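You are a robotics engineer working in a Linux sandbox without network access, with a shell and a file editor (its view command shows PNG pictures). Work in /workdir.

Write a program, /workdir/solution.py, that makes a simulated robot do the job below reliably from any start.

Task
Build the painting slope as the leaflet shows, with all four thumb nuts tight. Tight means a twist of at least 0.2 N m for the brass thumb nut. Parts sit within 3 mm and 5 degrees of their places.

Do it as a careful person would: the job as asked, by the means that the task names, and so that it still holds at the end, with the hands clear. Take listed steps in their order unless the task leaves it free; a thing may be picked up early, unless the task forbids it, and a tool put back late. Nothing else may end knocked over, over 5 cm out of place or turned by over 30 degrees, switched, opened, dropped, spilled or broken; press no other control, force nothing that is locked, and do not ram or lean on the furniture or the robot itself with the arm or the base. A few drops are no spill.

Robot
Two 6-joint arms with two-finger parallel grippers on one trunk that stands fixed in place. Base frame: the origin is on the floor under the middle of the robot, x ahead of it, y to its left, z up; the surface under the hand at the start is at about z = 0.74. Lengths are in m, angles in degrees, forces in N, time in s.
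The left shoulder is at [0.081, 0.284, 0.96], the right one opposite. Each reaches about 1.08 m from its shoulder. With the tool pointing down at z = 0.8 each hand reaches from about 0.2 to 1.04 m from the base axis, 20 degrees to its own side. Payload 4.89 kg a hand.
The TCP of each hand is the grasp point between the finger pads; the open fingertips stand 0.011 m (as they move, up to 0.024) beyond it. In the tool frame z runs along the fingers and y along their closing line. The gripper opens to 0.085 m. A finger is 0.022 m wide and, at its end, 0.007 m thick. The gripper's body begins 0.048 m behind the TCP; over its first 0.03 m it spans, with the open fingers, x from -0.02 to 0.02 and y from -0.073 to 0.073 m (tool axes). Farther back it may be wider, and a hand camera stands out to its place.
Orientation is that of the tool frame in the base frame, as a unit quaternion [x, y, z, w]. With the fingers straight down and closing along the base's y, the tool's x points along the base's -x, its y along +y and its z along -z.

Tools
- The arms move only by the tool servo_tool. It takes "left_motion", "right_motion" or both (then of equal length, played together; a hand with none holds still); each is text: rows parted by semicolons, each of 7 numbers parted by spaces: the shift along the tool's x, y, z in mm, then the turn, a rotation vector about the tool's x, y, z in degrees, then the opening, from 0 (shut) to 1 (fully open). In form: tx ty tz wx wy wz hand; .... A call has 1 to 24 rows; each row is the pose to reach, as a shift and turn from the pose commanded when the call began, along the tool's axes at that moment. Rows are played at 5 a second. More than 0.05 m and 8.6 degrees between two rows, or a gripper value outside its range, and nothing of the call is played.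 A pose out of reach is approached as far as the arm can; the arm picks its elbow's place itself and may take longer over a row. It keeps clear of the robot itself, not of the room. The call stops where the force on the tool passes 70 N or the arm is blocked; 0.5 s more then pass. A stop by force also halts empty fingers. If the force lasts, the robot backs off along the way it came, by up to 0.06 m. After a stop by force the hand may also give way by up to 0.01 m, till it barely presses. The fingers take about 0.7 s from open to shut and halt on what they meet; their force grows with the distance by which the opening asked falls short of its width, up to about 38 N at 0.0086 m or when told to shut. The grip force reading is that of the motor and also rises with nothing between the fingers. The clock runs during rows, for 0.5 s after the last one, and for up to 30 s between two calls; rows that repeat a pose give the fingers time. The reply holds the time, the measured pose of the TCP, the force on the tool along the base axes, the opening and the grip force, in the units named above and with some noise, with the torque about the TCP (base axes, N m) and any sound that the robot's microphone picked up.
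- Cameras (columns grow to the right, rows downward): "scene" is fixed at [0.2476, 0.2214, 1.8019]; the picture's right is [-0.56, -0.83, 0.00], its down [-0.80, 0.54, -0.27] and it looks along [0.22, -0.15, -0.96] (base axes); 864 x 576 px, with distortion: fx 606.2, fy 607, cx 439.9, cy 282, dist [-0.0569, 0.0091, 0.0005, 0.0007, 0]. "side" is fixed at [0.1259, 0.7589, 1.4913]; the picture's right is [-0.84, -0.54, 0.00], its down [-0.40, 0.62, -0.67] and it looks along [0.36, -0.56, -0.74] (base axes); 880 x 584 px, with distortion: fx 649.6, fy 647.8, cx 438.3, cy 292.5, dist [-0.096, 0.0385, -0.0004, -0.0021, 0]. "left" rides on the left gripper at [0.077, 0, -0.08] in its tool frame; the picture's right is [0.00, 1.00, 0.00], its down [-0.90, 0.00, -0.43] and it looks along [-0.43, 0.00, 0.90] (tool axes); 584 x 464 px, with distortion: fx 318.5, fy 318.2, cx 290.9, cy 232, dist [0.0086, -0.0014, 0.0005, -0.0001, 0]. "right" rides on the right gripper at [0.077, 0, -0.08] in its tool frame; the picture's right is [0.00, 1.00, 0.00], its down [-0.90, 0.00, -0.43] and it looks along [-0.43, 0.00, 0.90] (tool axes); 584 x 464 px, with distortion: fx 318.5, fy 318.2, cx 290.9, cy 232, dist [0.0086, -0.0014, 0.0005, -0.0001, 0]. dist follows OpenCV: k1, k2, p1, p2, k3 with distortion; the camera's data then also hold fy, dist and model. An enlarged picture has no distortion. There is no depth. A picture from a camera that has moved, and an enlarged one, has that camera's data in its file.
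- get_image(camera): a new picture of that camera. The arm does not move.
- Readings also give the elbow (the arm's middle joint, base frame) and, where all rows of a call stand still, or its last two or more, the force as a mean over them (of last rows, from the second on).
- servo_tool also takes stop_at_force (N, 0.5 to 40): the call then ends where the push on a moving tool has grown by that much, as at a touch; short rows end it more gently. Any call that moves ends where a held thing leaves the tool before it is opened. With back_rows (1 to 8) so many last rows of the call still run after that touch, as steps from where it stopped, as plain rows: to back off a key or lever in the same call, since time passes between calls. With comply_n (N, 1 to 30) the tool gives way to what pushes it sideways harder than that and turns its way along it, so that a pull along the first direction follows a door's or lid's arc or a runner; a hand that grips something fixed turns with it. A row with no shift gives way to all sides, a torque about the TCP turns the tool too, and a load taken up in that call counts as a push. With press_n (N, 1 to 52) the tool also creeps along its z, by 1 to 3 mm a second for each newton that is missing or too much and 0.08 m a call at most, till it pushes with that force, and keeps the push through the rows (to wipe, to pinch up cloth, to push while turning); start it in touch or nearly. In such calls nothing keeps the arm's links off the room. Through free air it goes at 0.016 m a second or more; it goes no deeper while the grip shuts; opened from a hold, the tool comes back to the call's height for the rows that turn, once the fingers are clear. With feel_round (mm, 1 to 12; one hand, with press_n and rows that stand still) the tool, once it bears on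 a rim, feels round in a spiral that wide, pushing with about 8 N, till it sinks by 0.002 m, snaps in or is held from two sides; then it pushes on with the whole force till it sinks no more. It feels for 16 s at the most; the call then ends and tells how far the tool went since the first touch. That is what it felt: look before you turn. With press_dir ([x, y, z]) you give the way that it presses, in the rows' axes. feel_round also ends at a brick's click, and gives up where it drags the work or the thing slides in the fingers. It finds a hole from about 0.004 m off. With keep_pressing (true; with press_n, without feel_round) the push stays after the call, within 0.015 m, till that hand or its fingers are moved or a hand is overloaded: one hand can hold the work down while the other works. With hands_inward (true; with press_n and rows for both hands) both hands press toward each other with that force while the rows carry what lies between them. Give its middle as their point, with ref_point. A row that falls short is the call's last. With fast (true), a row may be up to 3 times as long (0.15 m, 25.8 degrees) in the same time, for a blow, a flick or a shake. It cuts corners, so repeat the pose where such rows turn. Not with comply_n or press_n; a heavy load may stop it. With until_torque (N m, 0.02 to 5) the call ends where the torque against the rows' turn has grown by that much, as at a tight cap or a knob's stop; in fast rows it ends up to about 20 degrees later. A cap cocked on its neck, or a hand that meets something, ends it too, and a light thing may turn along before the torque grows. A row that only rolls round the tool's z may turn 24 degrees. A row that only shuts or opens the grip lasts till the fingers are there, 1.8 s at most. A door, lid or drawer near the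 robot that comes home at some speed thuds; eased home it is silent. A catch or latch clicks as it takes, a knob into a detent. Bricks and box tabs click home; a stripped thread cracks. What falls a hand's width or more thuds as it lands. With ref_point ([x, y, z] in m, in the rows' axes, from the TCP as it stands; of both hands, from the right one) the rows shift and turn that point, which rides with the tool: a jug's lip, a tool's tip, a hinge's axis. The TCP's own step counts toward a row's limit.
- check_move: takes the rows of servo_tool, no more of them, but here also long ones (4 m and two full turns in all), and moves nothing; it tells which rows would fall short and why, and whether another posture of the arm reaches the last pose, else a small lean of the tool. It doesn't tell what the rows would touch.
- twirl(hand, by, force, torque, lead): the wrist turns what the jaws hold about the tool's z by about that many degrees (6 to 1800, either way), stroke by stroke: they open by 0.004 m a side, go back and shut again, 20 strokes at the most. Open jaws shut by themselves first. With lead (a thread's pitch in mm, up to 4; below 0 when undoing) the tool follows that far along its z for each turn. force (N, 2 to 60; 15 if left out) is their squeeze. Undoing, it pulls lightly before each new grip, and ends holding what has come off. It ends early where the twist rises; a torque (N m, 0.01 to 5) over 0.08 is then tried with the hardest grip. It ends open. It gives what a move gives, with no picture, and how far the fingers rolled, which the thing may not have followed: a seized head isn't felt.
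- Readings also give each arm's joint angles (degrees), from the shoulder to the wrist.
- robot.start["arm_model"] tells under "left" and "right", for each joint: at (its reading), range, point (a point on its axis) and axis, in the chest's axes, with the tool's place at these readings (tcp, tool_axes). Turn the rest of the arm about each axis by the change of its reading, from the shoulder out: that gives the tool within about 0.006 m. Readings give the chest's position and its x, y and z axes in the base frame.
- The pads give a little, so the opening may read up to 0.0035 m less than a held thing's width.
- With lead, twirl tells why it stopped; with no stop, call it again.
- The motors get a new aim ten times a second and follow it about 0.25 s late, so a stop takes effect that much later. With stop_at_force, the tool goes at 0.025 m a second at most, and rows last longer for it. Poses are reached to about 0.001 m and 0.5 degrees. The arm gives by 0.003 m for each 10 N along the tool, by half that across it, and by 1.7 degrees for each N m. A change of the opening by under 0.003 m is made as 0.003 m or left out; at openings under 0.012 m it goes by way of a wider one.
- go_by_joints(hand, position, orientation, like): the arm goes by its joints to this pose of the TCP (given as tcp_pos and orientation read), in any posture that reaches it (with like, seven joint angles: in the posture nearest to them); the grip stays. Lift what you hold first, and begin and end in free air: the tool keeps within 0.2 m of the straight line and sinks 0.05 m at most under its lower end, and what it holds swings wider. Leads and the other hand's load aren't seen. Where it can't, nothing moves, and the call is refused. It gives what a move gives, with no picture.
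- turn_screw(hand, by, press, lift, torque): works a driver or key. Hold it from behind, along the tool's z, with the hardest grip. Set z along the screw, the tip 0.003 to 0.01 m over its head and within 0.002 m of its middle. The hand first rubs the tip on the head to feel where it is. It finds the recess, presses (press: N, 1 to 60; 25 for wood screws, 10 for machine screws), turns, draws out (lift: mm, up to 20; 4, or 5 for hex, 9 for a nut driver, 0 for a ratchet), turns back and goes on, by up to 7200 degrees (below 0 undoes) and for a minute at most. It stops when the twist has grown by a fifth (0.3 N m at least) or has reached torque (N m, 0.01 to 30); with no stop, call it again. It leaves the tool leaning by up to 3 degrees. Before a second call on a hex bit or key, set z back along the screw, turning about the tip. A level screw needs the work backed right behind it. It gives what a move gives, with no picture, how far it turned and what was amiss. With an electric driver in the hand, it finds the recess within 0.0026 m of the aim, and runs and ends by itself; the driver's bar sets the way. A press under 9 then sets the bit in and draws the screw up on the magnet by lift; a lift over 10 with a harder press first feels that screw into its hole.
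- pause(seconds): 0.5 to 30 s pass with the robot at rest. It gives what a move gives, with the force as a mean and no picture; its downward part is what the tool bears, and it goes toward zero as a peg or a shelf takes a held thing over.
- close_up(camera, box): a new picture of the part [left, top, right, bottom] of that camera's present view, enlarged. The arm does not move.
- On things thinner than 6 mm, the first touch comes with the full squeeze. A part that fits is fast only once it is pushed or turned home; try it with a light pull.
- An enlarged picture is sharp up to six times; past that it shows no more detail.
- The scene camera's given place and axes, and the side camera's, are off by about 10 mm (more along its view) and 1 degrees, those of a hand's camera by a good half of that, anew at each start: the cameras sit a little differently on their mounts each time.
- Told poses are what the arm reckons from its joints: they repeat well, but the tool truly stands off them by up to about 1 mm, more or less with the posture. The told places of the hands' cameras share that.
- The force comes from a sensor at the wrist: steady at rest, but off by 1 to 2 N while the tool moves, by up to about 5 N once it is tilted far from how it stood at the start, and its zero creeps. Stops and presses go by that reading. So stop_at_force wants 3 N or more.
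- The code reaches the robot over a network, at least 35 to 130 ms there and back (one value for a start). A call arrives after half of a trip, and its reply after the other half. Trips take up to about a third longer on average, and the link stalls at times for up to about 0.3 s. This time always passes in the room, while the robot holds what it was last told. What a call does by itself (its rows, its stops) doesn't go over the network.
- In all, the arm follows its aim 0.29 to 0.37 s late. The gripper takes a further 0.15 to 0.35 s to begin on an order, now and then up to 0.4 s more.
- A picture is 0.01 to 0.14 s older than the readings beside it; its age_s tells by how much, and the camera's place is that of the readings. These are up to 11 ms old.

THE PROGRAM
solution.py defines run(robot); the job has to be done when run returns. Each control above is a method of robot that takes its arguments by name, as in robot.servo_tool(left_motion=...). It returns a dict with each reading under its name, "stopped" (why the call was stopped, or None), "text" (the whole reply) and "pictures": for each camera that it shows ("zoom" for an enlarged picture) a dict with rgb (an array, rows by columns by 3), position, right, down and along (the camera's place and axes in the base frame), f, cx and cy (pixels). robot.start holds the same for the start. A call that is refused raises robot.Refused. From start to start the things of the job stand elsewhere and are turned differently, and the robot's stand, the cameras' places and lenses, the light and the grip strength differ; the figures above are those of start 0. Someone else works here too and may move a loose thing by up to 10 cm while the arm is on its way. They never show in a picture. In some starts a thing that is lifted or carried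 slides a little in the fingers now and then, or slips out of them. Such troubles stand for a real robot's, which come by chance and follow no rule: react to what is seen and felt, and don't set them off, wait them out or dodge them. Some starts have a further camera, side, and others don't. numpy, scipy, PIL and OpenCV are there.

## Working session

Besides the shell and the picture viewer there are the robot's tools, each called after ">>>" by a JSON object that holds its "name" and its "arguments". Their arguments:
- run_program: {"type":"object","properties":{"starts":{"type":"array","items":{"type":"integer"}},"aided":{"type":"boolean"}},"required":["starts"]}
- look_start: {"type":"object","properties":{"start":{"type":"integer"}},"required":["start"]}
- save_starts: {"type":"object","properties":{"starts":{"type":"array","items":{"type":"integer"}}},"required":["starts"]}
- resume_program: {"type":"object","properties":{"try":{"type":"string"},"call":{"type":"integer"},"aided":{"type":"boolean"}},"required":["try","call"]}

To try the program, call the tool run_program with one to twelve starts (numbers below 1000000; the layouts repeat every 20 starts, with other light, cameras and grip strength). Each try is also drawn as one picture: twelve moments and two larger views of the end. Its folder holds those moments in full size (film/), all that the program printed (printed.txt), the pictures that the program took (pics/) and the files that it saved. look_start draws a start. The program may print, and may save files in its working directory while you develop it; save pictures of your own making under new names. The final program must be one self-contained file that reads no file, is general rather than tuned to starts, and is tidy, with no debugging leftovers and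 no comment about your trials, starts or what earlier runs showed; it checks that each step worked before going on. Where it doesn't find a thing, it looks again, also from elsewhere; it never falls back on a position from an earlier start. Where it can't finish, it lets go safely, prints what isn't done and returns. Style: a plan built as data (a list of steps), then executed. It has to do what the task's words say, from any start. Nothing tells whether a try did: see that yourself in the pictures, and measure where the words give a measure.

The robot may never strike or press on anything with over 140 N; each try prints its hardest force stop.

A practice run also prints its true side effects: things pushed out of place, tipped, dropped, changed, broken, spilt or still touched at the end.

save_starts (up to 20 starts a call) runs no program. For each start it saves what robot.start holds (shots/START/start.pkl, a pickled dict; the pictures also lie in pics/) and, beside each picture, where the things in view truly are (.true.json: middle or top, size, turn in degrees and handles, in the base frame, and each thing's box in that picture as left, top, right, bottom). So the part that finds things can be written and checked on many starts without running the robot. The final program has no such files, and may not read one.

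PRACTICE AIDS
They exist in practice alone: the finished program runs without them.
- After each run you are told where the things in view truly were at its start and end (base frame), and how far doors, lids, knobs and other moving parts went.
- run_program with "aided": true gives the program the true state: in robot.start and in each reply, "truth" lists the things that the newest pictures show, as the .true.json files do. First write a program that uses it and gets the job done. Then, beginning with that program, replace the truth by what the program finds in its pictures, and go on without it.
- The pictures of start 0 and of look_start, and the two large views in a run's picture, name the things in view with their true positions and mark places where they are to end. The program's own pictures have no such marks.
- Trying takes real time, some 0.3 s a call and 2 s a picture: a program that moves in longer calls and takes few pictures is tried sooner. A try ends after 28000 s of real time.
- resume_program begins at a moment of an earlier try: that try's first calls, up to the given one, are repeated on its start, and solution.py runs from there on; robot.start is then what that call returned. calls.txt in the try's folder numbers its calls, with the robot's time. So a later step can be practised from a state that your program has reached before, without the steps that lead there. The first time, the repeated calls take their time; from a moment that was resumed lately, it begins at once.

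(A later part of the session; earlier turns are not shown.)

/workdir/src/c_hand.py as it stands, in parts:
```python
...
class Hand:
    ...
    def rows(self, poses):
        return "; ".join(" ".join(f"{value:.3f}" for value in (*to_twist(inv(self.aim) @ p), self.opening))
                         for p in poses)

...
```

```bash
cd /workdir; f(){ echo "--- $1 $2"; awk "/call $2 /{p=1} /call $3 /{p=0} p" runs/$1/out.txt | cut -c1-150 | grep -v "cand\|stays"; }; f 015_start13 326 600 | head -110; grep twirl runs/015_start13/calls.log | cut -c1-420 | head -16
```

```text
--- 015_start13 326
== 10 thumb nut 1 call 326  real 584 cpu 56
inspected right nut 0.86 [ 449.   -380.76  755.51] [-0.63 -0.29 -0.66] 1.8
grasp right 317.16 True 38 [ 0.    0.   20.03  0.    0.    0.  ] 0.01 1.8
again 0.86 0.86 [ 0.05  0.05  0.1   0.09  0.01 -0.  ]
gap 25.9 26 [ 0.89 -0.41 -0.06]
held 0.9 0.73 [-0.26 -0.04  0.9   0.92  0.73  0.  ] 25.9 65
held 0.99 0.98 [ 0.1  -0.08 -0.18 -0.24 -0.58  0.  ] 25.9 65
work 0.73 0.73 [ 0.51  0.11 -0.16  0.16 -0.19  0.02]
off [ 0.62 -0.5   0.68  0.33 -0.49 -0.36]
held 0.97 0.98 [ 0.03  0.01 -0.01 -0.1  -0.11 -0.  ] 25.9 65
work 0.71 0.65 [-0.27  0.36 -0.08  0.01  0.01  0.04]
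off [ 0.61 -0.7   0.75  0.1  -0.05  0.13]
held 0.99 0.99 [ 0.04 -0.   -0.04  0.09 -0.12  0.  ] 25.9 65
work 0.71 0.64 [ 0.09  0.09 -0.06  0.02  0.   -0.01]
off [ 0.65 -0.79  0.04 -0.2  -0.18  0.04]
held 0.97 0.99 [-0.06  0.01  0.05  0.05  0.09 -0.  ] 25.9 65
work 0.7 0.62 [-0.02 -0.11  0.14 -0.01  0.01  0.01]
off [-0.   -0.58  0.31  0.19  0.12  0.04]
down [ 0.44 -0.12  6.81  0.23  0.    0.  ] [-1.15 -0.35  2.67]
down [ 0.44 -0.12  6.81  0.23  0.    0.  ] [-1.15 -0.35  2.67]
twirl None [  0.2   -1.01  23.55  -0.48   0.02 -49.66] 39.1
twirl None [ -0.27  -0.52  18.25  -0.45   0.18 -50.33] 38.4
twirl None [ -0.1   -0.36  20.45   0.44  -0.06 -48.58] 39.1
twirl None [ -1.15   1.41  19.55  -0.48   0.02 -49.25] 39.1
twirl None [ -0.14   0.4   19.85  -0.29   0.15 -48.64] 38.9
twirl None [ -0.28   0.02  19.35  -0.02  -0.24 -48.07] 39.6
thumb nut 1: the part is not right in its place
== 10 thumb nut 1 call 365 lost real 1197 cpu 65
work found 0.82 [-0.12 -0.6  -0.06 -0.09  0.03 -0.53]
  loose nut [546.21 -11.18 813.23] 0.08 -70.2
  loose nut [ 567.44 -394.95  755.88] 1.29 0.01
  loose nut [ 693.31 -371.02  755.79] 3.94 -0.1
  loose nut [ 677.51 -430.88  748.7 ] 15.26 0.06
== 10 thumb nut 1 call 403  real 1257 cpu 80
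twirl None [ 0.07  0.74 19.68 -0.04 -0.22 73.87] 39.6
twirl None [  0.08   0.74  19.98  -0.06  -0.4  -47.95] 39.6
twirl None [ -0.24   0.74  19.58  -0.04  -0.24 -47.95] 39.6
twirl None [ -0.27   0.97  19.38  -0.13  -0.31 -48.1 ] 39.6
twirl None [  0.28   0.13  20.28   0.03  -0.34 -49.13] 39.6
twirl None [ -1.22   0.99  19.58  -0.01  -0.07 -48.87] 39.6
thumb nut 1: the nut on the stud does not get tight
== 10 thumb nut 1 call 423 lost real 1884 cpu 81
work found 0.82 [ 0.01  0.1  -0.11  0.02  0.06 -0.43]
  loose nut [546.63 -10.2  814.46] 3.89 -70.5
  loose nut [ 567.85 -394.66  755.92] 1.04 0.01
  loose nut [ 694.05 -371.21  755.14] 6.84 0.35
  loose nut [ 678.01 -431.17  748.59] 14.69 -0.97
== 10 thumb nut 1 call 460  real 1938 cpu 97
twirl None [  1.     0.04  19.67  -0.2    0.16 -48.76] 39.6
twirl None [ 1.22  0.07 19.97  0.12 -0.11 68.39] 39.6
twirl None [   0.18    0.12   20.87   -0.21    0.35 -170.77] 39.6
twirl None [   0.28    0.4    21.07   -0.45    0.39 -170.1 ] 39.6
twirl the twist at the wrist rose to the torque asked for [ 0.21  0.21 20.17  0.09 -0.3  84.93] 39.1
seated 0.77 0.75 [0.32 0.17 0.1  0.61 0.   0.  ]
thumb nut 1: in place
== 11 thumb nut 2 call 481  real 2402 cpu 98
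inspected right nut 0.85 [ 567.02 -394.76  755.78] [-0.84 -0.1  -0.14] 2.12
grasp right 402.99 True 38 [ 0.    0.   20.03  0.    0.    0.  ] -0.0 2.12
again 0.85 0.84 [-0.06  0.06  0.07  0.06 -0.04  0.  ]
gap 25.9 26 [ 1.17 -0.02 -0.82]
held 0.91 0.72 [-0.45 -0.05  0.43  1.04  0.7   0.  ] 25.9 65
held 0.98 0.97 [ 0.33 -0.08 -0.43 -0.48 -0.46 -0.  ] 25.9 65
work 0.79 0.83 [-0.19 -0.22  0.04  0.11 -0.13 -0.01]
off [-0.06 -0.66  0.92 -0.26 -0.36 -0.01]
held 0.97 0.98 [-0.11 -0.    0.11  0.02  0.03  0.  ] 25.9 65
work 0.76 0.79 [ 0.27 -0.05  0.18  0.05 -0.01  0.01]
off [-0.36  0.23  1.09 -0.21 -0.29 -0.03]
down [-0.02  0.5   6.28  0.38  0.    0.  ] [ 0.95 -0.18 -0.32]
down [-0.02  0.5   6.28  0.38  0.    0.  ] [ 0.95 -0.18 -0.32]
twirl None [ -0.43   0.71  24.01  -0.05   0.24 -49.26] 39.1
twirl None [ -0.19  -0.44  19.91  -0.19  -0.59 -50.03] 38.4
twirl None [-0.24  0.32 20.51 -0.42 -0.1  21.3 ] 39.6
twirl None [  0.07   0.64  20.41  -0.07  -0.35 -48.75] 38.9
twirl None [ 0.29  0.35 21.01  0.13 -0.28 16.74] 39.6
twirl None [ -0.03   0.04  21.11   0.22  -0.14 -48.34] 39.6
thumb nut 2: the part is not right in its place
== 11 thumb nut 2 call 515 lost real 2963 cpu 105
work found 0.82 [-0.76  0.34  0.04 -0.14  0.13  0.07]
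  loose nut [715.98  49.67 813.64] 1.71 -70.96
  loose nut [ 693.32 -371.2   755.34] 3.16 -0.0
  loose nut [ 677.18 -431.36  748.95] 14.79 -0.21
== 11 thumb nut 2 call 554  real 3018 cpu 120
twirl the twist at the wrist rose to the torque asked for [ 0.23  1.07 20.7   0.12 -0.22 39.99] 39.6
seated 0.76 0.82 [ 0.27 -0.   -0.12  0.63  0.    0.  ]
thumb nut 2: in place
== 12 thumb nut 3 call 565  real 3118 cpu 121
inspected right nut 0.87 [ 692.94 -370.94  755.51] [-0.38  0.25  0.16] 1.88
grasp right 377.99 True 38 [ 0.    0.   20.03  0.    0.    0.  ] -0.03 1.88
again 0.82 0.74 [-0.04 -0.05  0.27  0.06 -0.01  0.  ]
gap 25.7 26 [ 0.07 -0.09 -0.5 ]
held 0.89 0.75 [-0.08 -0.06  0.66  0.81  0.81 -0.  ] 25.7 65
held 0.95 0.97 [ 0.01 -0.03 -0.04  0.05  0.01 -0.  ] 25.7 65
work 0.84 0.94 [ 0.48 -0.65 -0.8   0.06 -0.16  0.  ]
off [-0.   -0.51  0.28  0.16  0.16  0.01]
held 0.96 0.96 [ 0.3  -0.12 -0.4  -0.84 -0.03  0.  ] 25.7 64
work 0.81 0.91 [ 0.25  0.08  0.26  0.04 -0.04 -0.03]
off [ 0.33  0.5  -0.48 -0.61  0.14  0.05]
down [-0.07  0.52  5.63  0.29  0.    0.  ] [ 0.38 -0.19  0.18]
down [-0.07  0.52  5.63  0.29  0.    0.  ] [ 0.38 -0.19  0.18]
twirl None [  0.    -0.35  23.83   1.17   0.81 -69.77] 38.4
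twirl None [ -0.48  -0.19  18.44  -0.01  -0.48 -69.66] 39.6
twirl None [ -1.33  -0.53  20.44  -0.47  -0.05 -70.28] 39.1
twirl None [ -0.57  -0.16  19.94  -0.2   -0.01 -69.04] 39.1
twirl None [-0.22 -0.38 21.23 -0.52  0.18  0.04] 38.4
twirl the twist at the wrist rose to the torque asked for [-0.26 -0.8  20.34  0.24 -0.01 47.18] 39.1
seated 0.78 0.75 [ 0.25 -0.18 -0.05  0.41  0.    0.  ]
thumb nut 3: in place
== 13 thumb nut 4 call 604  real 3748 cpu 127
inspected right nut 0.83 [ 676.76 -431.53  749.16] [-0.42 -0.16  0.21] 15.52
348 715s(84.8) twirl ['right'] {'hand': 'right', 'by': 1800, 'force': 20, 'torque': 0.3, 'lead': 1} p[545.6, -11.8, 838.9] F[0.1, -0.6, -0.6] T[0.1, 0.01, -0.01] g39.1 fingers rolled: 1070.0 | strokes: 7
351 812s(91.7) twirl ['right'] {'hand': 'right', 'by': 1800, 'force': 20, 'torque': 0.3, 'lead': 1} p[545.9, -11.2, 833.6] F[-0.2, 0.0, -0.5] T[0.04, -0.01, 0.0] g38.4 fingers rolled: 1070.0 | strokes: 7
354 904s(88.8) twirl ['right'] {'hand': 'right', 'by': 1800, 'force': 20, 'torque': 0.3, 'lead': 1} p[546.1, -11.3, 835.8] F[0.5, -0.8, -1.2] T[0.14, 0.08, 0.01] g39.1 fingers rolled: 890.0 | strokes: 6
357 1003s(95.3) twirl ['right'] {'hand': 'right', 'by': 1800, 'force': 20, 'torque': 0.3, 'lead': 1} p[547.4, -9.7, 834.9] F[0.5, -0.1, -1.4] T[0.02, 0.09, -0.01] g39.1 fingers rolled: 890.0 | strokes: 6
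360 1096s(89.5) twirl ['right'] {'hand': 'right', 'by': 1800, 'force': 20, 'torque': 0.3, 'lead': 1} p[546.8, -11.0, 835.2] F[0.7, -0.2, -0.4] T[0.03, 0.1, 0.02] g38.9 fingers rolled: 890.0 | strokes: 6
363 1194s(93.9) twirl ['right'] {'hand': 'right', 'by': 1800, 'force': 20, 'torque': 0.3, 'lead': 1} p[546.4, -11.0, 834.7] F[0.4, 0.0, -1.0] T[0.01, 0.07, 0.01] g39.6 fingers rolled: 890.0 | strokes: 6
407 1365s(100.6) twirl ['right'] {'hand': 'right', 'by': 1800, 'force': 20, 'torque': 0.3, 'lead': 1} p[547.1, -10.3, 835.4] F[0.0, -0.1, -1.7] T[0.01, 0.02, -0.01] g39.6 fingers rolled: 767.0 | strokes: 7
409 1478s(110.8) twirl ['right'] {'hand': 'right', 'by': 1800, 'force': 20, 'torque': 0.3, 'lead': 1} p[547.1, -10.3, 835.7] F[0.2, 0.2, -0.6] T[-0.03, 0.04, 0.0] g39.6 fingers rolled: 890.0 | strokes: 6
412 1579s(98.1) twirl ['right'] {'hand': 'right', 'by': 1800, 'force': 20, 'torque': 0.3, 'lead': 1} p[547.0, -10.0, 835.3] F[0.4, 0.9, -0.9] T[-0.15, 0.07, -0.01] g39.6 fingers rolled: 890.0 | strokes: 6
415 1689s(105.7) twirl ['right'] {'hand': 'right', 'by': 1800, 'force': 20, 'torque': 0.3, 'lead': 1} p[547.2, -9.9, 835.1] F[0.5, 0.0, -0.6] T[0.0, 0.07, -0.01] g39.6 fingers rolled: 890.0 | strokes: 6
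418 1784s(91.4) twirl ['right'] {'hand': 'right', 'by': 1800, 'force': 20, 'torque': 0.3, 'lead': 1} p[546.6, -10.7, 836.0] F[0.1, -0.3, -1.0] T[0.03, 0.02, -0.01] g39.6 fingers rolled: 890.0 | strokes: 7
421 1882s(94.2) twirl ['right'] {'hand': 'right', 'by': 1800, 'force': 20, 'torque': 0.3, 'lead': 1} p[546.9, -9.0, 835.3] F[1.4, 0.6, -0.5] T[-0.08, 0.2, -0.01] g39.6 fingers rolled: 890.0 | strokes: 7
466 2028s(80.6) twirl ['right'] {'hand': 'right', 'by': 1800, 'force': 20, 'torque': 0.3, 'lead': 1} p[547.1, -9.8, 836.1] F[0.4, 0.1, -1.1] T[-0.03, 0.06, -0.01] g39.6 fingers rolled: 890.0 | strokes: 6
469 2136s(104.4) twirl ['right'] {'hand': 'right', 'by': 1800, 'force': 20, 'torque': 0.3, 'lead': 1} p[547.2, -10.0, 836.4] F[1.0, -0.2, -1.1] T[0.01, 0.16, -0.01] g39.6 fingers rolled: 832.0 | strokes: 8
471 2218s(80.7) twirl ['right'] {'hand': 'right', 'by': 1800, 'force': 20, 'torque': 0.3, 'lead': 1} p[546.9, -9.0, 837.3] F[0.1, -0.6, -1.0] T[0.08, 0.02, -0.01] g39.6 fingers rolled: 530.0 | strokes: 8
473 2317s(97.2) twirl ['right'] {'hand': 'right', 'by': 1800, 'force': 20, 'torque': 0.3, 'lead': 1} p[547.2, -9.0, 837.5] F[0.4, 0.4, -1.4] T[-0.07, 0.07, -0.01] g39.6 fingers rolled: 711.0 | strokes: 8
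```

```bash
cd /workdir; sed -n 346,356p runs/015_start13/calls.txt; grep -h "twirl" runs/015_start{1,2,7,18}/calls.log | sed 's/.*lead.: 1}//' | cut -c1-200 | head -50; cat > solution.py <<'E'
import numpy as np
def run(robot):
    def nut():
        r=robot.get_image(camera='right')
        print('   ',[(t['name'][:11],t['centre'],t['yaw']) for t in r['truth'] if 'nut' in t['name'] or 'base' in t['name']][:3])
    def mv(rows,**k):
        r=robot.servo_tool(right_motion='; '.join('0 0 0 0 0 %f %f'%x for x in rows),**k)
        print(rows[-1],k,r['time_s'],r['right_tcp_pos'],r['right_ft_force'],r['right_torque'],r['right_finger_gap'],r['right_finger_force'],r['right_joint angles'][-1],r['stopped'])
        return r
    nut()
    mv([(0,0.45)]*2)
    for g in (0,):
        mv([(0,g)]*2)
        for k in range(6): mv([(5,g),(10,g)])
        nut()
        mv([(0,0.45)]*2); mv([(-20,0.45),(-40,0.45),(-60,0.45)])
    for tq in (0.2,0.3,0.4,0.5):
        mv([(0,0)]*2)
        r=mv([(6*k,0) for k in range(1,11)],until_torque=tq); nut()
        mv([(0,0.45)]*2); mv([(-10,0.45),(-20,0.45),(-30,0.45)])
    r=robot.twirl(hand='right',by=300,force=40,torque=0.3,lead=1); print(r['text'][-400:]); nut()
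E
```

```text
346 763.2 s get_image
347 765.2 s servo_tool
348 831.7 s twirl
349 837.2 s servo_tool
350 838.6 s servo_tool
351 906.0 s twirl
352 911.5 s servo_tool
353 912.9 s servo_tool
354 974.6 s twirl
355 980.2 s servo_tool
356 981.5 s servo_tool
 p[594.0, 147.0, 840.0] F[0.5, 0.5, 0.0] T[-0.11, 0.09, 0.04] g38.5 fingers rolled: 1110.0 | strokes: 7
 p[594.4, 145.3, 835.3] F[0.7, 0.8, -0.4] T[-0.16, 0.13, 0.02] g38.5 STOP the twist at the wrist rose to the torque asked for fingers rolled: 1053.0 | strokes: 8
 p[766.6, 203.7, 838.2] F[-0.6, 0.9, 0.6] T[-0.17, -0.1, 0.01] g38.5 fingers rolled: 1100.0 | strokes: 7
 p[764.4, 202.3, 837.6] F[-0.3, 1.5, 0.2] T[-0.27, -0.04, 0.01] g39.2 STOP the twist at the wrist rose to the torque asked for fingers rolled: 1053.0 | strokes: 8
 p[645.9, -10.3, 864.9] F[2.3, -0.1, -1.5] T[0.01, 0.29, -0.02] g38.8 fingers rolled: 1080.0 | strokes: 7
 p[645.7, -9.7, 858.9] F[2.1, -0.2, -1.4] T[0.03, 0.26, -0.03] g38.8 fingers rolled: 1080.0 | strokes: 7
 p[646.2, -8.6, 862.0] F[2.5, -0.1, -1.1] T[0.01, 0.29, -0.04] g39.2 STOP the twist at the wrist rose to the torque asked for fingers rolled: 28.0 | strokes: 2
 p[816.3, 47.1, 861.2] F[-0.8, 0.4, 0.5] T[-0.1, -0.1, -0.02] g38.8 fingers rolled: 1120.0 | strokes: 7
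 p[816.3, 47.0, 859.5] F[-1.0, 0.2, 0.2] T[-0.07, -0.11, -0.01] g38.5 STOP the twist at the wrist rose to the torque asked for fingers rolled: 1038.0 | strokes: 8
 p[583.2, -134.2, 838.3] F[0.2, -0.6, -0.2] T[0.06, 0.04, 0.01] g38.7 fingers rolled: 1080.0 | strokes: 7
 p[582.8, -135.5, 832.4] F[0.1, -0.3, -0.1] T[0.04, 0.02, 0.01] g39.6 fingers rolled: 1080.0 | strokes: 7
 p[582.8, -135.0, 835.4] F[0.5, -0.6, 0.1] T[0.07, 0.07, 0.02] g39.6 STOP the twist at the wrist rose to the torque asked for fingers rolled: 333.0 | strokes: 5
 p[583.9, 46.5, 838.7] F[0.6, -0.4, -0.5] T[0.04, 0.08, 0.03] g38.4 fingers rolled: 1070.0 | strokes: 7
 p[583.2, 45.6, 833.7] F[0.3, -0.3, -0.2] T[0.04, 0.04, 0.01] g38.7 fingers rolled: 1070.0 | strokes: 7
 p[582.9, 46.3, 836.5] F[0.5, -0.8, -0.1] T[0.1, 0.06, 0.02] g39.6 STOP the twist at the wrist rose to the torque asked for fingers rolled: 92.0 | strokes: 4
 p[746.3, -134.9, 859.0] F[0.9, -0.6, -0.3] T[0.08, 0.13, 0.02] g38.0 fingers rolled: 1080.0 | strokes: 7
 p[746.5, -135.0, 859.3] F[0.5, -0.6, -0.4] T[0.06, 0.06, 0.03] g38.4 fingers rolled: 1080.0 | strokes: 7
 p[745.8, -135.7, 860.7] F[0.9, -0.4, -0.7] T[0.05, 0.13, 0.04] g38.4 STOP the twist at the wrist rose to the torque asked for fingers rolled: 451.0 | strokes: 8
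 p[748.0, 43.7, 862.7] F[0.5, -0.5, -0.5] T[0.06, 0.07, 0.03] g38.4 fingers rolled: 1070.0 | strokes: 7
 p[748.6, 44.7, 859.4] F[0.5, -0.5, -0.6] T[0.04, 0.07, 0.02] g38.7 fingers rolled: 1070.0 | strokes: 7
 p[748.7, 44.1, 860.8] F[0.5, -0.7, -0.4] T[0.09, 0.08, 0.04] g39.6 fingers rolled: 654.0 | strokes: 6
 p[748.8, 43.9, 860.4] F[0.1, -0.5, -0.6] T[0.06, 0.02, 0.04] g38.7 STOP the twist at the wrist rose to the torque asked for fingers rolled: 794.0 | strokes: 9
 p[679.3, -113.2, 838.6] F[-0.6, 0.7, 0.4] T[-0.07, -0.08, 0.0] g38.7 fingers rolled: 1080.0 | strokes: 7
 p[677.6, -113.1, 834.8] F[-0.2, 0.5, 0.4] T[-0.04, -0.01, 0.01] g38.7 fingers rolled: 1080.0 | strokes: 7
 p[677.3, -112.0, 836.2] F[-0.1, 0.4, 1.0] T[-0.03, 0.0, 0.0] g39.3 STOP the twist at the wrist rose to the torque asked for fingers rolled: 29.0 | strokes: 2
 p[666.9, 66.8, 838.9] F[-0.5, 0.5, 0.8] T[-0.04, -0.04, 0.0] g38.7 fingers rolled: 1070.0 | strokes: 7
 p[666.8, 68.2, 833.5] F[0.1, 0.6, 0.9] T[-0.05, 0.03, -0.01] g38.5 fingers rolled: 1070.0 | strokes: 7
 p[667.3, 67.6, 835.9] F[0.0, 0.3, 1.0] T[-0.01, 0.01, -0.02] g38.5 STOP the twist at the wrist rose to the torque asked for fingers rolled: 171.0 | strokes: 4
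 p[840.2, -104.8, 854.9] F[-0.7, 0.3, 1.3] T[0.02, -0.08, 0.0] g39.3 fingers rolled: 1090.0 | strokes: 7
 p[840.7, -104.3, 855.6] F[-0.4, 0.7, 1.3] T[-0.04, -0.05, 0.0] g38.5 fingers rolled: 1090.0 | strokes: 7
 p[841.6, -103.7, 857.0] F[-0.2, 0.2, 1.0] T[0.02, 0.01, -0.02] g38.5 STOP the twist at the wrist rose to the torque asked for fingers rolled: 8.0 | strokes: 2
 p[840.5, 73.1, 859.5] F[1.1, 0.5, 0.0] T[-0.08, 0.16, -0.01] g38.5 fingers rolled: 1110.0 | strokes: 7
 p[841.4, 73.8, 855.3] F[0.5, 0.7, 0.4] T[-0.11, 0.06, -0.01] g38.5 STOP the twist at the wrist rose to the torque asked for fingers rolled: 1055.0 | strokes: 8
 p[582.9, -135.1, 840.3] F[0.3, -0.2, 0.2] T[0.03, 0.04, 0.0] g38.7 fingers rolled: 1080.0 | strokes: 7
 p[583.5, -135.4, 834.7] F[-0.1, -0.6, 0.3] T[0.07, -0.03, -0.01] g38.7 fingers rolled: 1080.0 | strokes: 7
 p[583.1, -134.7, 836.3] F[0.0, -0.4, -0.1] T[0.04, 0.01, -0.02] g39.2 STOP the twist at the wrist rose to the torque asked for fingers rolled: 29.0 | strokes: 2
 p[584.6, 46.2, 843.1] F[-0.3, -0.2, 0.2] T[0.0, -0.04, -0.01] g38.7 fingers rolled: 1060.0 | strokes: 7
 p[583.9, 45.7, 833.9] F[0.1, -0.2, 0.4] T[0.0, 0.01, 0.0] g38.4 fingers rolled: 1070.0 | strokes: 7
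 p[583.1, 45.6, 836.4] F[-0.2, -0.4, -0.1] T[0.05, -0.03, -0.02] g38.4 STOP the twist at the wrist rose to the torque asked for fingers rolled: 102.0 | strokes: 3
 p[747.0, -134.7, 866.6] F[0.4, -0.2, 0.2] T[0.01, 0.06, 0.0] g38.4 fingers rolled: 1080.0 | strokes: 7
 p[747.4, -134.9, 860.3] F[0.4, -0.4, -0.1] T[0.05, 0.04, -0.03] g38.4 fingers rolled: 1080.0 | strokes: 7
 p[747.4, -134.5, 862.1] F[0.3, -0.4, -0.2] T[0.04, 0.03, -0.01] g38.4 STOP the twist at the wrist rose to the torque asked for fingers rolled: 8.0 | strokes: 2
 p[747.3, 45.2, 865.9] F[0.6, 0.1, -0.1] T[-0.02, 0.05, -0.01] g38.7 fingers rolled: 1110.0 | strokes: 7
 p[746.9, 45.2, 860.4] F[0.6, 0.6, -0.1] T[-0.07, 0.09, -0.02] g39.2 STOP the twist at the wrist rose to the torque asked for fingers rolled: 1052.0 | strokes: 8
```

>>> {"name": "resume_program", "arguments": {"try": "015_start13", "call": 354, "aided": true}}

```text
start 13: the program ran to its end; ended at 1048 s after 34 calls; force stops 0; side effects: none; picture: runs/016_start13/film.png
truly, at the start (base frame, m): slope base middle [0.659, -0.057, 0.758], turned 20.0 degrees; sloping cheek middle [0.6, -0.22, 0.793], turned -90.0 degrees; sloping cheek middle [0.6, -0.275, 0.793], turned -90.0 degrees; notched tie bar middle [0.6, -0.325, 0.761], turned 0.0 degrees; beech slat middle [0.59, 0.118, 0.753], turned 0.0 degrees; beech slat middle [0.664, 0.359, 0.744], turned -179.0 degrees; beech slat middle [0.498, 0.2, 0.753], turned -5.0 degrees; beech slat middle [0.59, 0.265, 0.753], turned 0.0 degrees; beech slat middle [0.59, 0.314, 0.753], turned 0.0 degrees; thick ledge middle [0.465, -0.045, 0.761], turned -90.0 degrees; thin rail middle [0.412, -0.045, 0.755], turned -90.0 degrees; brass thumb nut middle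 [0.45, -0.38, 0.756], turned 90.0 degrees; brass thumb nut middle [0.678, -0.429, 0.749], turned 19.0 degrees; brass thumb nut middle [0.568, -0.394, 0.756], turned -62.0 degrees; brass thumb nut middle [0.694, -0.37, 0.756], turned 69.0 degrees; grey drawing board middle [0.56, -0.04, 0.748], turned -90.0 degrees
truly, at the end (base frame, m): slope base middle [0.66, -0.058, 0.758], turned 20.0 degrees; sloping cheek middle [0.576, -0.089, 0.8], turned -160.0 degrees; sloping cheek middle [0.745, -0.027, 0.8], turned -160.0 degrees; notched tie bar middle [0.665, -0.07, 0.789], turned 20.0 degrees; beech slat middle [0.65, -0.032, 0.798], turned 20.0 degrees; beech slat middle [0.641, -0.007, 0.791], turned -160.0 degrees; beech slat middle [0.678, -0.106, 0.819], turned 20.0 degrees; beech slat middle [0.659, -0.057, 0.805], turned 20.0 degrees; beech slat middle [0.668, -0.081, 0.812], turned 20.0 degrees; thick ledge middle [0.632, 0.019, 0.795], turned -160.0 degrees; thin rail middle [0.688, -0.134, 0.825], turned -160.0 degrees; brass thumb nut middle [0.547, -0.012, 0.814], turned 118.0 degrees; brass thumb nut middle [0.678, -0.43, 0.749], turned 20.0 degrees; brass thumb nut middle [0.568, -0.394, 0.756], turned -62.0 degrees; brass thumb nut middle [0.694, -0.37, 0.756], turned 69.0 degrees; grey drawing board middle [0.56, -0.04, 0.748], turned -90.0 degrees
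9], 20.0)]
(0, 0.45) {} 992.3 [0.5468, -0.0145, 0.8356] [0.9, -0.5, -0.7] [0.08, 0.14, -0.01] 0.0384 0.1 133.5 None
(-30, 0.45) {} 993.7 [0.5468, -0.0144, 0.8356] [-0.1, 0.1, -0.6] [-0.01, -0.01, 0.0] 0.0384 0.1 103.6 None
(0, 0) {} 995.2 [0.5471, -0.0143, 0.8357] [1.2, 0.7, 0.1] [-0.04, -0.01, 0.0] 0.0252 22.6 103.6 None
(60, 0) {'until_torque': 0.3} 998.7 [0.5459, -0.014, 0.836] [-2.4, 1.7, 0.5] [0.03, 0.19, 0.17] 0.0252 22.9 163.4 None
    [('slope base', [0.659, -0.057, 0.758], 20.0), ('brass thumb', [0.548, -0.012, 0.815], 120.0), ('brass thumb', [0.678, -0.43, 0.749], 20.0)]
(0, 0.45) {} 1000.3 [0.5467, -0.0146, 0.8358] [-0.3, 0.0, -1.3] [0.02, -0.03, 0.01] 0.0384 0.1 163.5 None
(-30, 0.45) {} 1001.6 [0.5471, -0.0147, 0.836] [1.2, -0.6, -0.5] [0.1, 0.19, 0.01] 0.0384 0.0 133.6 None
(0, 0) {} 1003.2 [0.5466, -0.0146, 0.8361] [-1.2, -0.2, -0.6] [0.11, 0.11, 0.0] 0.0252 22.8 133.6 None
(60, 0) {'until_torque': 0.4} 1006.3 [0.5462, -0.0141, 0.8369] [-4.2, 4.3, 2.2] [0.19, 0.21, 0.16] 0.0259 22.5 174.9 None
    [('slope base', [0.66, -0.057, 0.758], 20.0), ('brass thumb', [0.548, -0.012, 0.816], 119.0), ('brass thumb', [0.678, -0.43, 0.749], 20.0)]
(0, 0.45) {} 1008.5 [0.5462, -0.014, 0.837] [0.8, -0.5, -0.3] [0.09, 0.12, 0.01] 0.0379 0.0 175.0 None
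(-30, 0.45) {} 1009.8 [0.5473, -0.0162, 0.8358] [0.5, -0.1, -1.7] [0.02, 0.09, 0.01] 0.0379 0.1 145.3 None
(0, 0) {} 1011.4 [0.5464, -0.0156, 0.8359] [-2.3, 0.9, -0.1] [0.07, 0.1, 0.0] 0.0259 22.9 145.3 None
(60, 0) {'until_torque': 0.5} 1013.7 [0.5461, -0.0151, 0.8363] [-6.5, 5.2, 1.8] [0.02, 0.16, 0.16] 0.0259 22.7 174.7 None
    [('slope base', [0.66, -0.058, 0.758], 20.0), ('brass thumb', [0.549, -0.013, 0.816], 119.0), ('brass thumb', [0.678, -0.43, 0.749], 20.0)]
(0, 0.45) {} 1015.9 [0.546, -0.0151, 0.8363] [0.5, 0.5, -0.9] [-0.06, 0.09, -0.01] 0.0379 0.1 174.7 None
(-30, 0.45) {} 1017.2 [0.5484, -0.017, 0.8359] [0.4, -0.2, -1.4] [0.04, 0.09, 0.0] 0.0379 0.0 145.3 None
006]
right_ft_force: [-0.5, -0.6, -1.0]
right_mean force: [-0.49, -0.56, -0.96]
right_torque: [0.1, -0.06, 0.01]
right_finger_gap: 0.0391
right_finger_force: 0.1
right_joint angles: [27.5, 30.7, 0.0, 98.4, 129.0, 89.2, 85.8]
right_elbow: [0.2489, -0.3141, 1.3249]
chest position: [-0.0, -0.0001, 0.9599]
chest axes: [[1.0, 0.0, 0.0], [0.0, 1.0, 0.0], [0.0, 0.0, 1.0]]
fingers rolled: 300.0
strokes: 3
    [('slope base', [0.66, -0.058, 0.758], 20.0), ('brass thumb', [0.547, -0.012, 0.814], 118.0), ('brass thumb', [0.678, -0.43, 0.749], 20.0)]
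```

```bash
cd /workdir; cut -c1-200 runs/016_start13/printed.txt | head -22; python - <<'E'
import glob,pickle
for d in sorted(glob.glob('runs/015*')): pass
E
cat runs/015_start13/calls.log | sed -n 346,347p | cut -c1-200
```

```text
    [('slope base', [0.659, -0.057, 0.758], 20.0), ('brass thumb', [0.546, -0.011, 0.814], 121.0), ('brass thumb', [0.678, -0.43, 0.749], 20.0)]
(0, 0.45) {} 975.9 [0.5461, -0.0116, 0.8358] [0.4, -0.6, -0.9] [0.11, 0.06, 0.01] 0.0391 0.1 146.3 None
(0, 0) {} 977.6 [0.5461, -0.0116, 0.8359] [0.8, -0.2, -1.0] [0.1, 0.12, 0.01] 0.0259 22.6 146.3 None
(10, 0) {} 978.7 [0.546, -0.0116, 0.8359] [0.2, -0.4, -1.0] [0.07, 0.07, 0.06] 0.0257 22.3 156.2 None
(10, 0) {} 979.9 [0.5459, -0.0116, 0.8359] [0.1, 0.1, -0.9] [0.01, 0.05, 0.23] 0.0252 22.1 165.9 None
(10, 0) {} 981.0 [0.546, -0.012, 0.8361] [-1.1, 1.5, -1.2] [0.21, 0.04, 0.16] 0.0259 22.4 175.0 None
(10, 0) {} 981.9 [0.546, -0.0122, 0.8364] [-0.8, 1.5, -1.1] [0.14, 0.12, 0.14] 0.0259 23.2 175.2 None
(10, 0) {} 982.8 [0.5462, -0.0124, 0.8365] [-3.7, 3.6, 1.0] [0.14, 0.15, 0.08] 0.0259 22.2 175.2 None
(10, 0) {} 983.8 [0.5463, -0.0125, 0.8366] [-3.6, 3.5, 0.8] [0.15, 0.15, 0.13] 0.0259 22.8 175.3 None
    [('slope base', [0.659, -0.057, 0.758], 20.0), ('brass thumb', [0.547, -0.012, 0.815], 120.0), ('brass thumb', [0.678, -0.43, 0.749], 20.0)]
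(0, 0.45) {} 985.8 [0.5462, -0.0124, 0.8366] [0.4, -0.5, -1.4] [0.09, 0.07, 0.0] 0.0379 0.1 175.4 None
(-60, 0.45) {} 987.1 [0.5482, -0.0148, 0.8353] [0.3, 0.1, -0.1] [0.0, 0.06, -0.01] 0.0379 0.1 115.4 None
(0, 0) {} 988.8 [0.5473, -0.0147, 0.8352] [-2.3, 0.7, -0.1] [-0.08, 0.12, 0.0] 0.0259 22.9 115.4 None
(60, 0) {'until_torque': 0.2} 990.7 [0.5469, -0.0145, 0.8356] [0.1, 0.2, -0.7] [0.05, 0.13, -0.11] 0.0252 23.0 134.2 stopped in row 5 (right hand): the torque grew by the amount asked; the commanded p
    [('slope base', [0.659, -0.057, 0.758], 20.0), ('brass thumb', [0.547, -0.012, 0.815], 120.0), ('brass thumb', [0.678, -0.43, 0.749], 20.0)]
(0, 0.45) {} 992.3 [0.5468, -0.0145, 0.8356] [0.9, -0.5, -0.7] [0.08, 0.14, -0.01] 0.0384 0.1 133.5 None
(-30, 0.45) {} 993.7 [0.5468, -0.0144, 0.8356] [-0.1, 0.1, -0.6] [-0.01, -0.01, 0.0] 0.0384 0.1 103.6 None
(0, 0) {} 995.2 [0.5471, -0.0143, 0.8357] [1.2, 0.7, 0.1] [-0.04, -0.01, 0.0] 0.0252 22.6 103.6 None
(60, 0) {'until_torque': 0.3} 998.7 [0.5459, -0.014, 0.836] [-2.4, 1.7, 0.5] [0.03, 0.19, 0.17] 0.0252 22.9 163.4 None
    [('slope base', [0.659, -0.057, 0.758], 20.0), ('brass thumb', [0.548, -0.012, 0.815], 120.0), ('brass thumb', [0.678, -0.43, 0.749], 20.0)]
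(0, 0.45) {} 1000.3 [0.5467, -0.0146, 0.8358] [-0.3, 0.0, -1.3] [0.02, -0.03, 0.01] 0.0384 0.1 163.5 None
(-30, 0.45) {} 1001.6 [0.5471, -0.0147, 0.836] [1.2, -0.6, -0.5] [0.1, 0.19, 0.01] 0.0384 0.0 133.6 None
346 628s(0.7) get_image [] {'camera': 'right'} 
347 631s(2.8) servo_tool ['right'] {'stop_at_force': 4} p[546.6, -11.2, 841.3] F[0.0, 0.0, -0.2] T[0.02, 0.06, 0.02] g25.9 STOP stopped in row 6 (right hand): the force on the tool changed by as much 
```

```bash
cd /workdir; cat > solution.py <<'E'
def run(robot):
    r=robot.servo_tool(left_motion='0 0 0 0 0 0 0; 0 0 0 0 0 0 0; 0 0 0 0 0 0 0',right_motion='0 0 0 0 0 0 0; 0 0 0 0 0 0 0; 0 0 0 0 0 0 0')
    r=robot.pause(seconds=1)
    open('grip.txt','w').write('%s %s %s\n'%(r['left_finger_force'],r['right_finger_force'],r['left_finger_gap']))
E
cat > /tmp/exp2.py <<'E'
E
```

```text
(no output)
```

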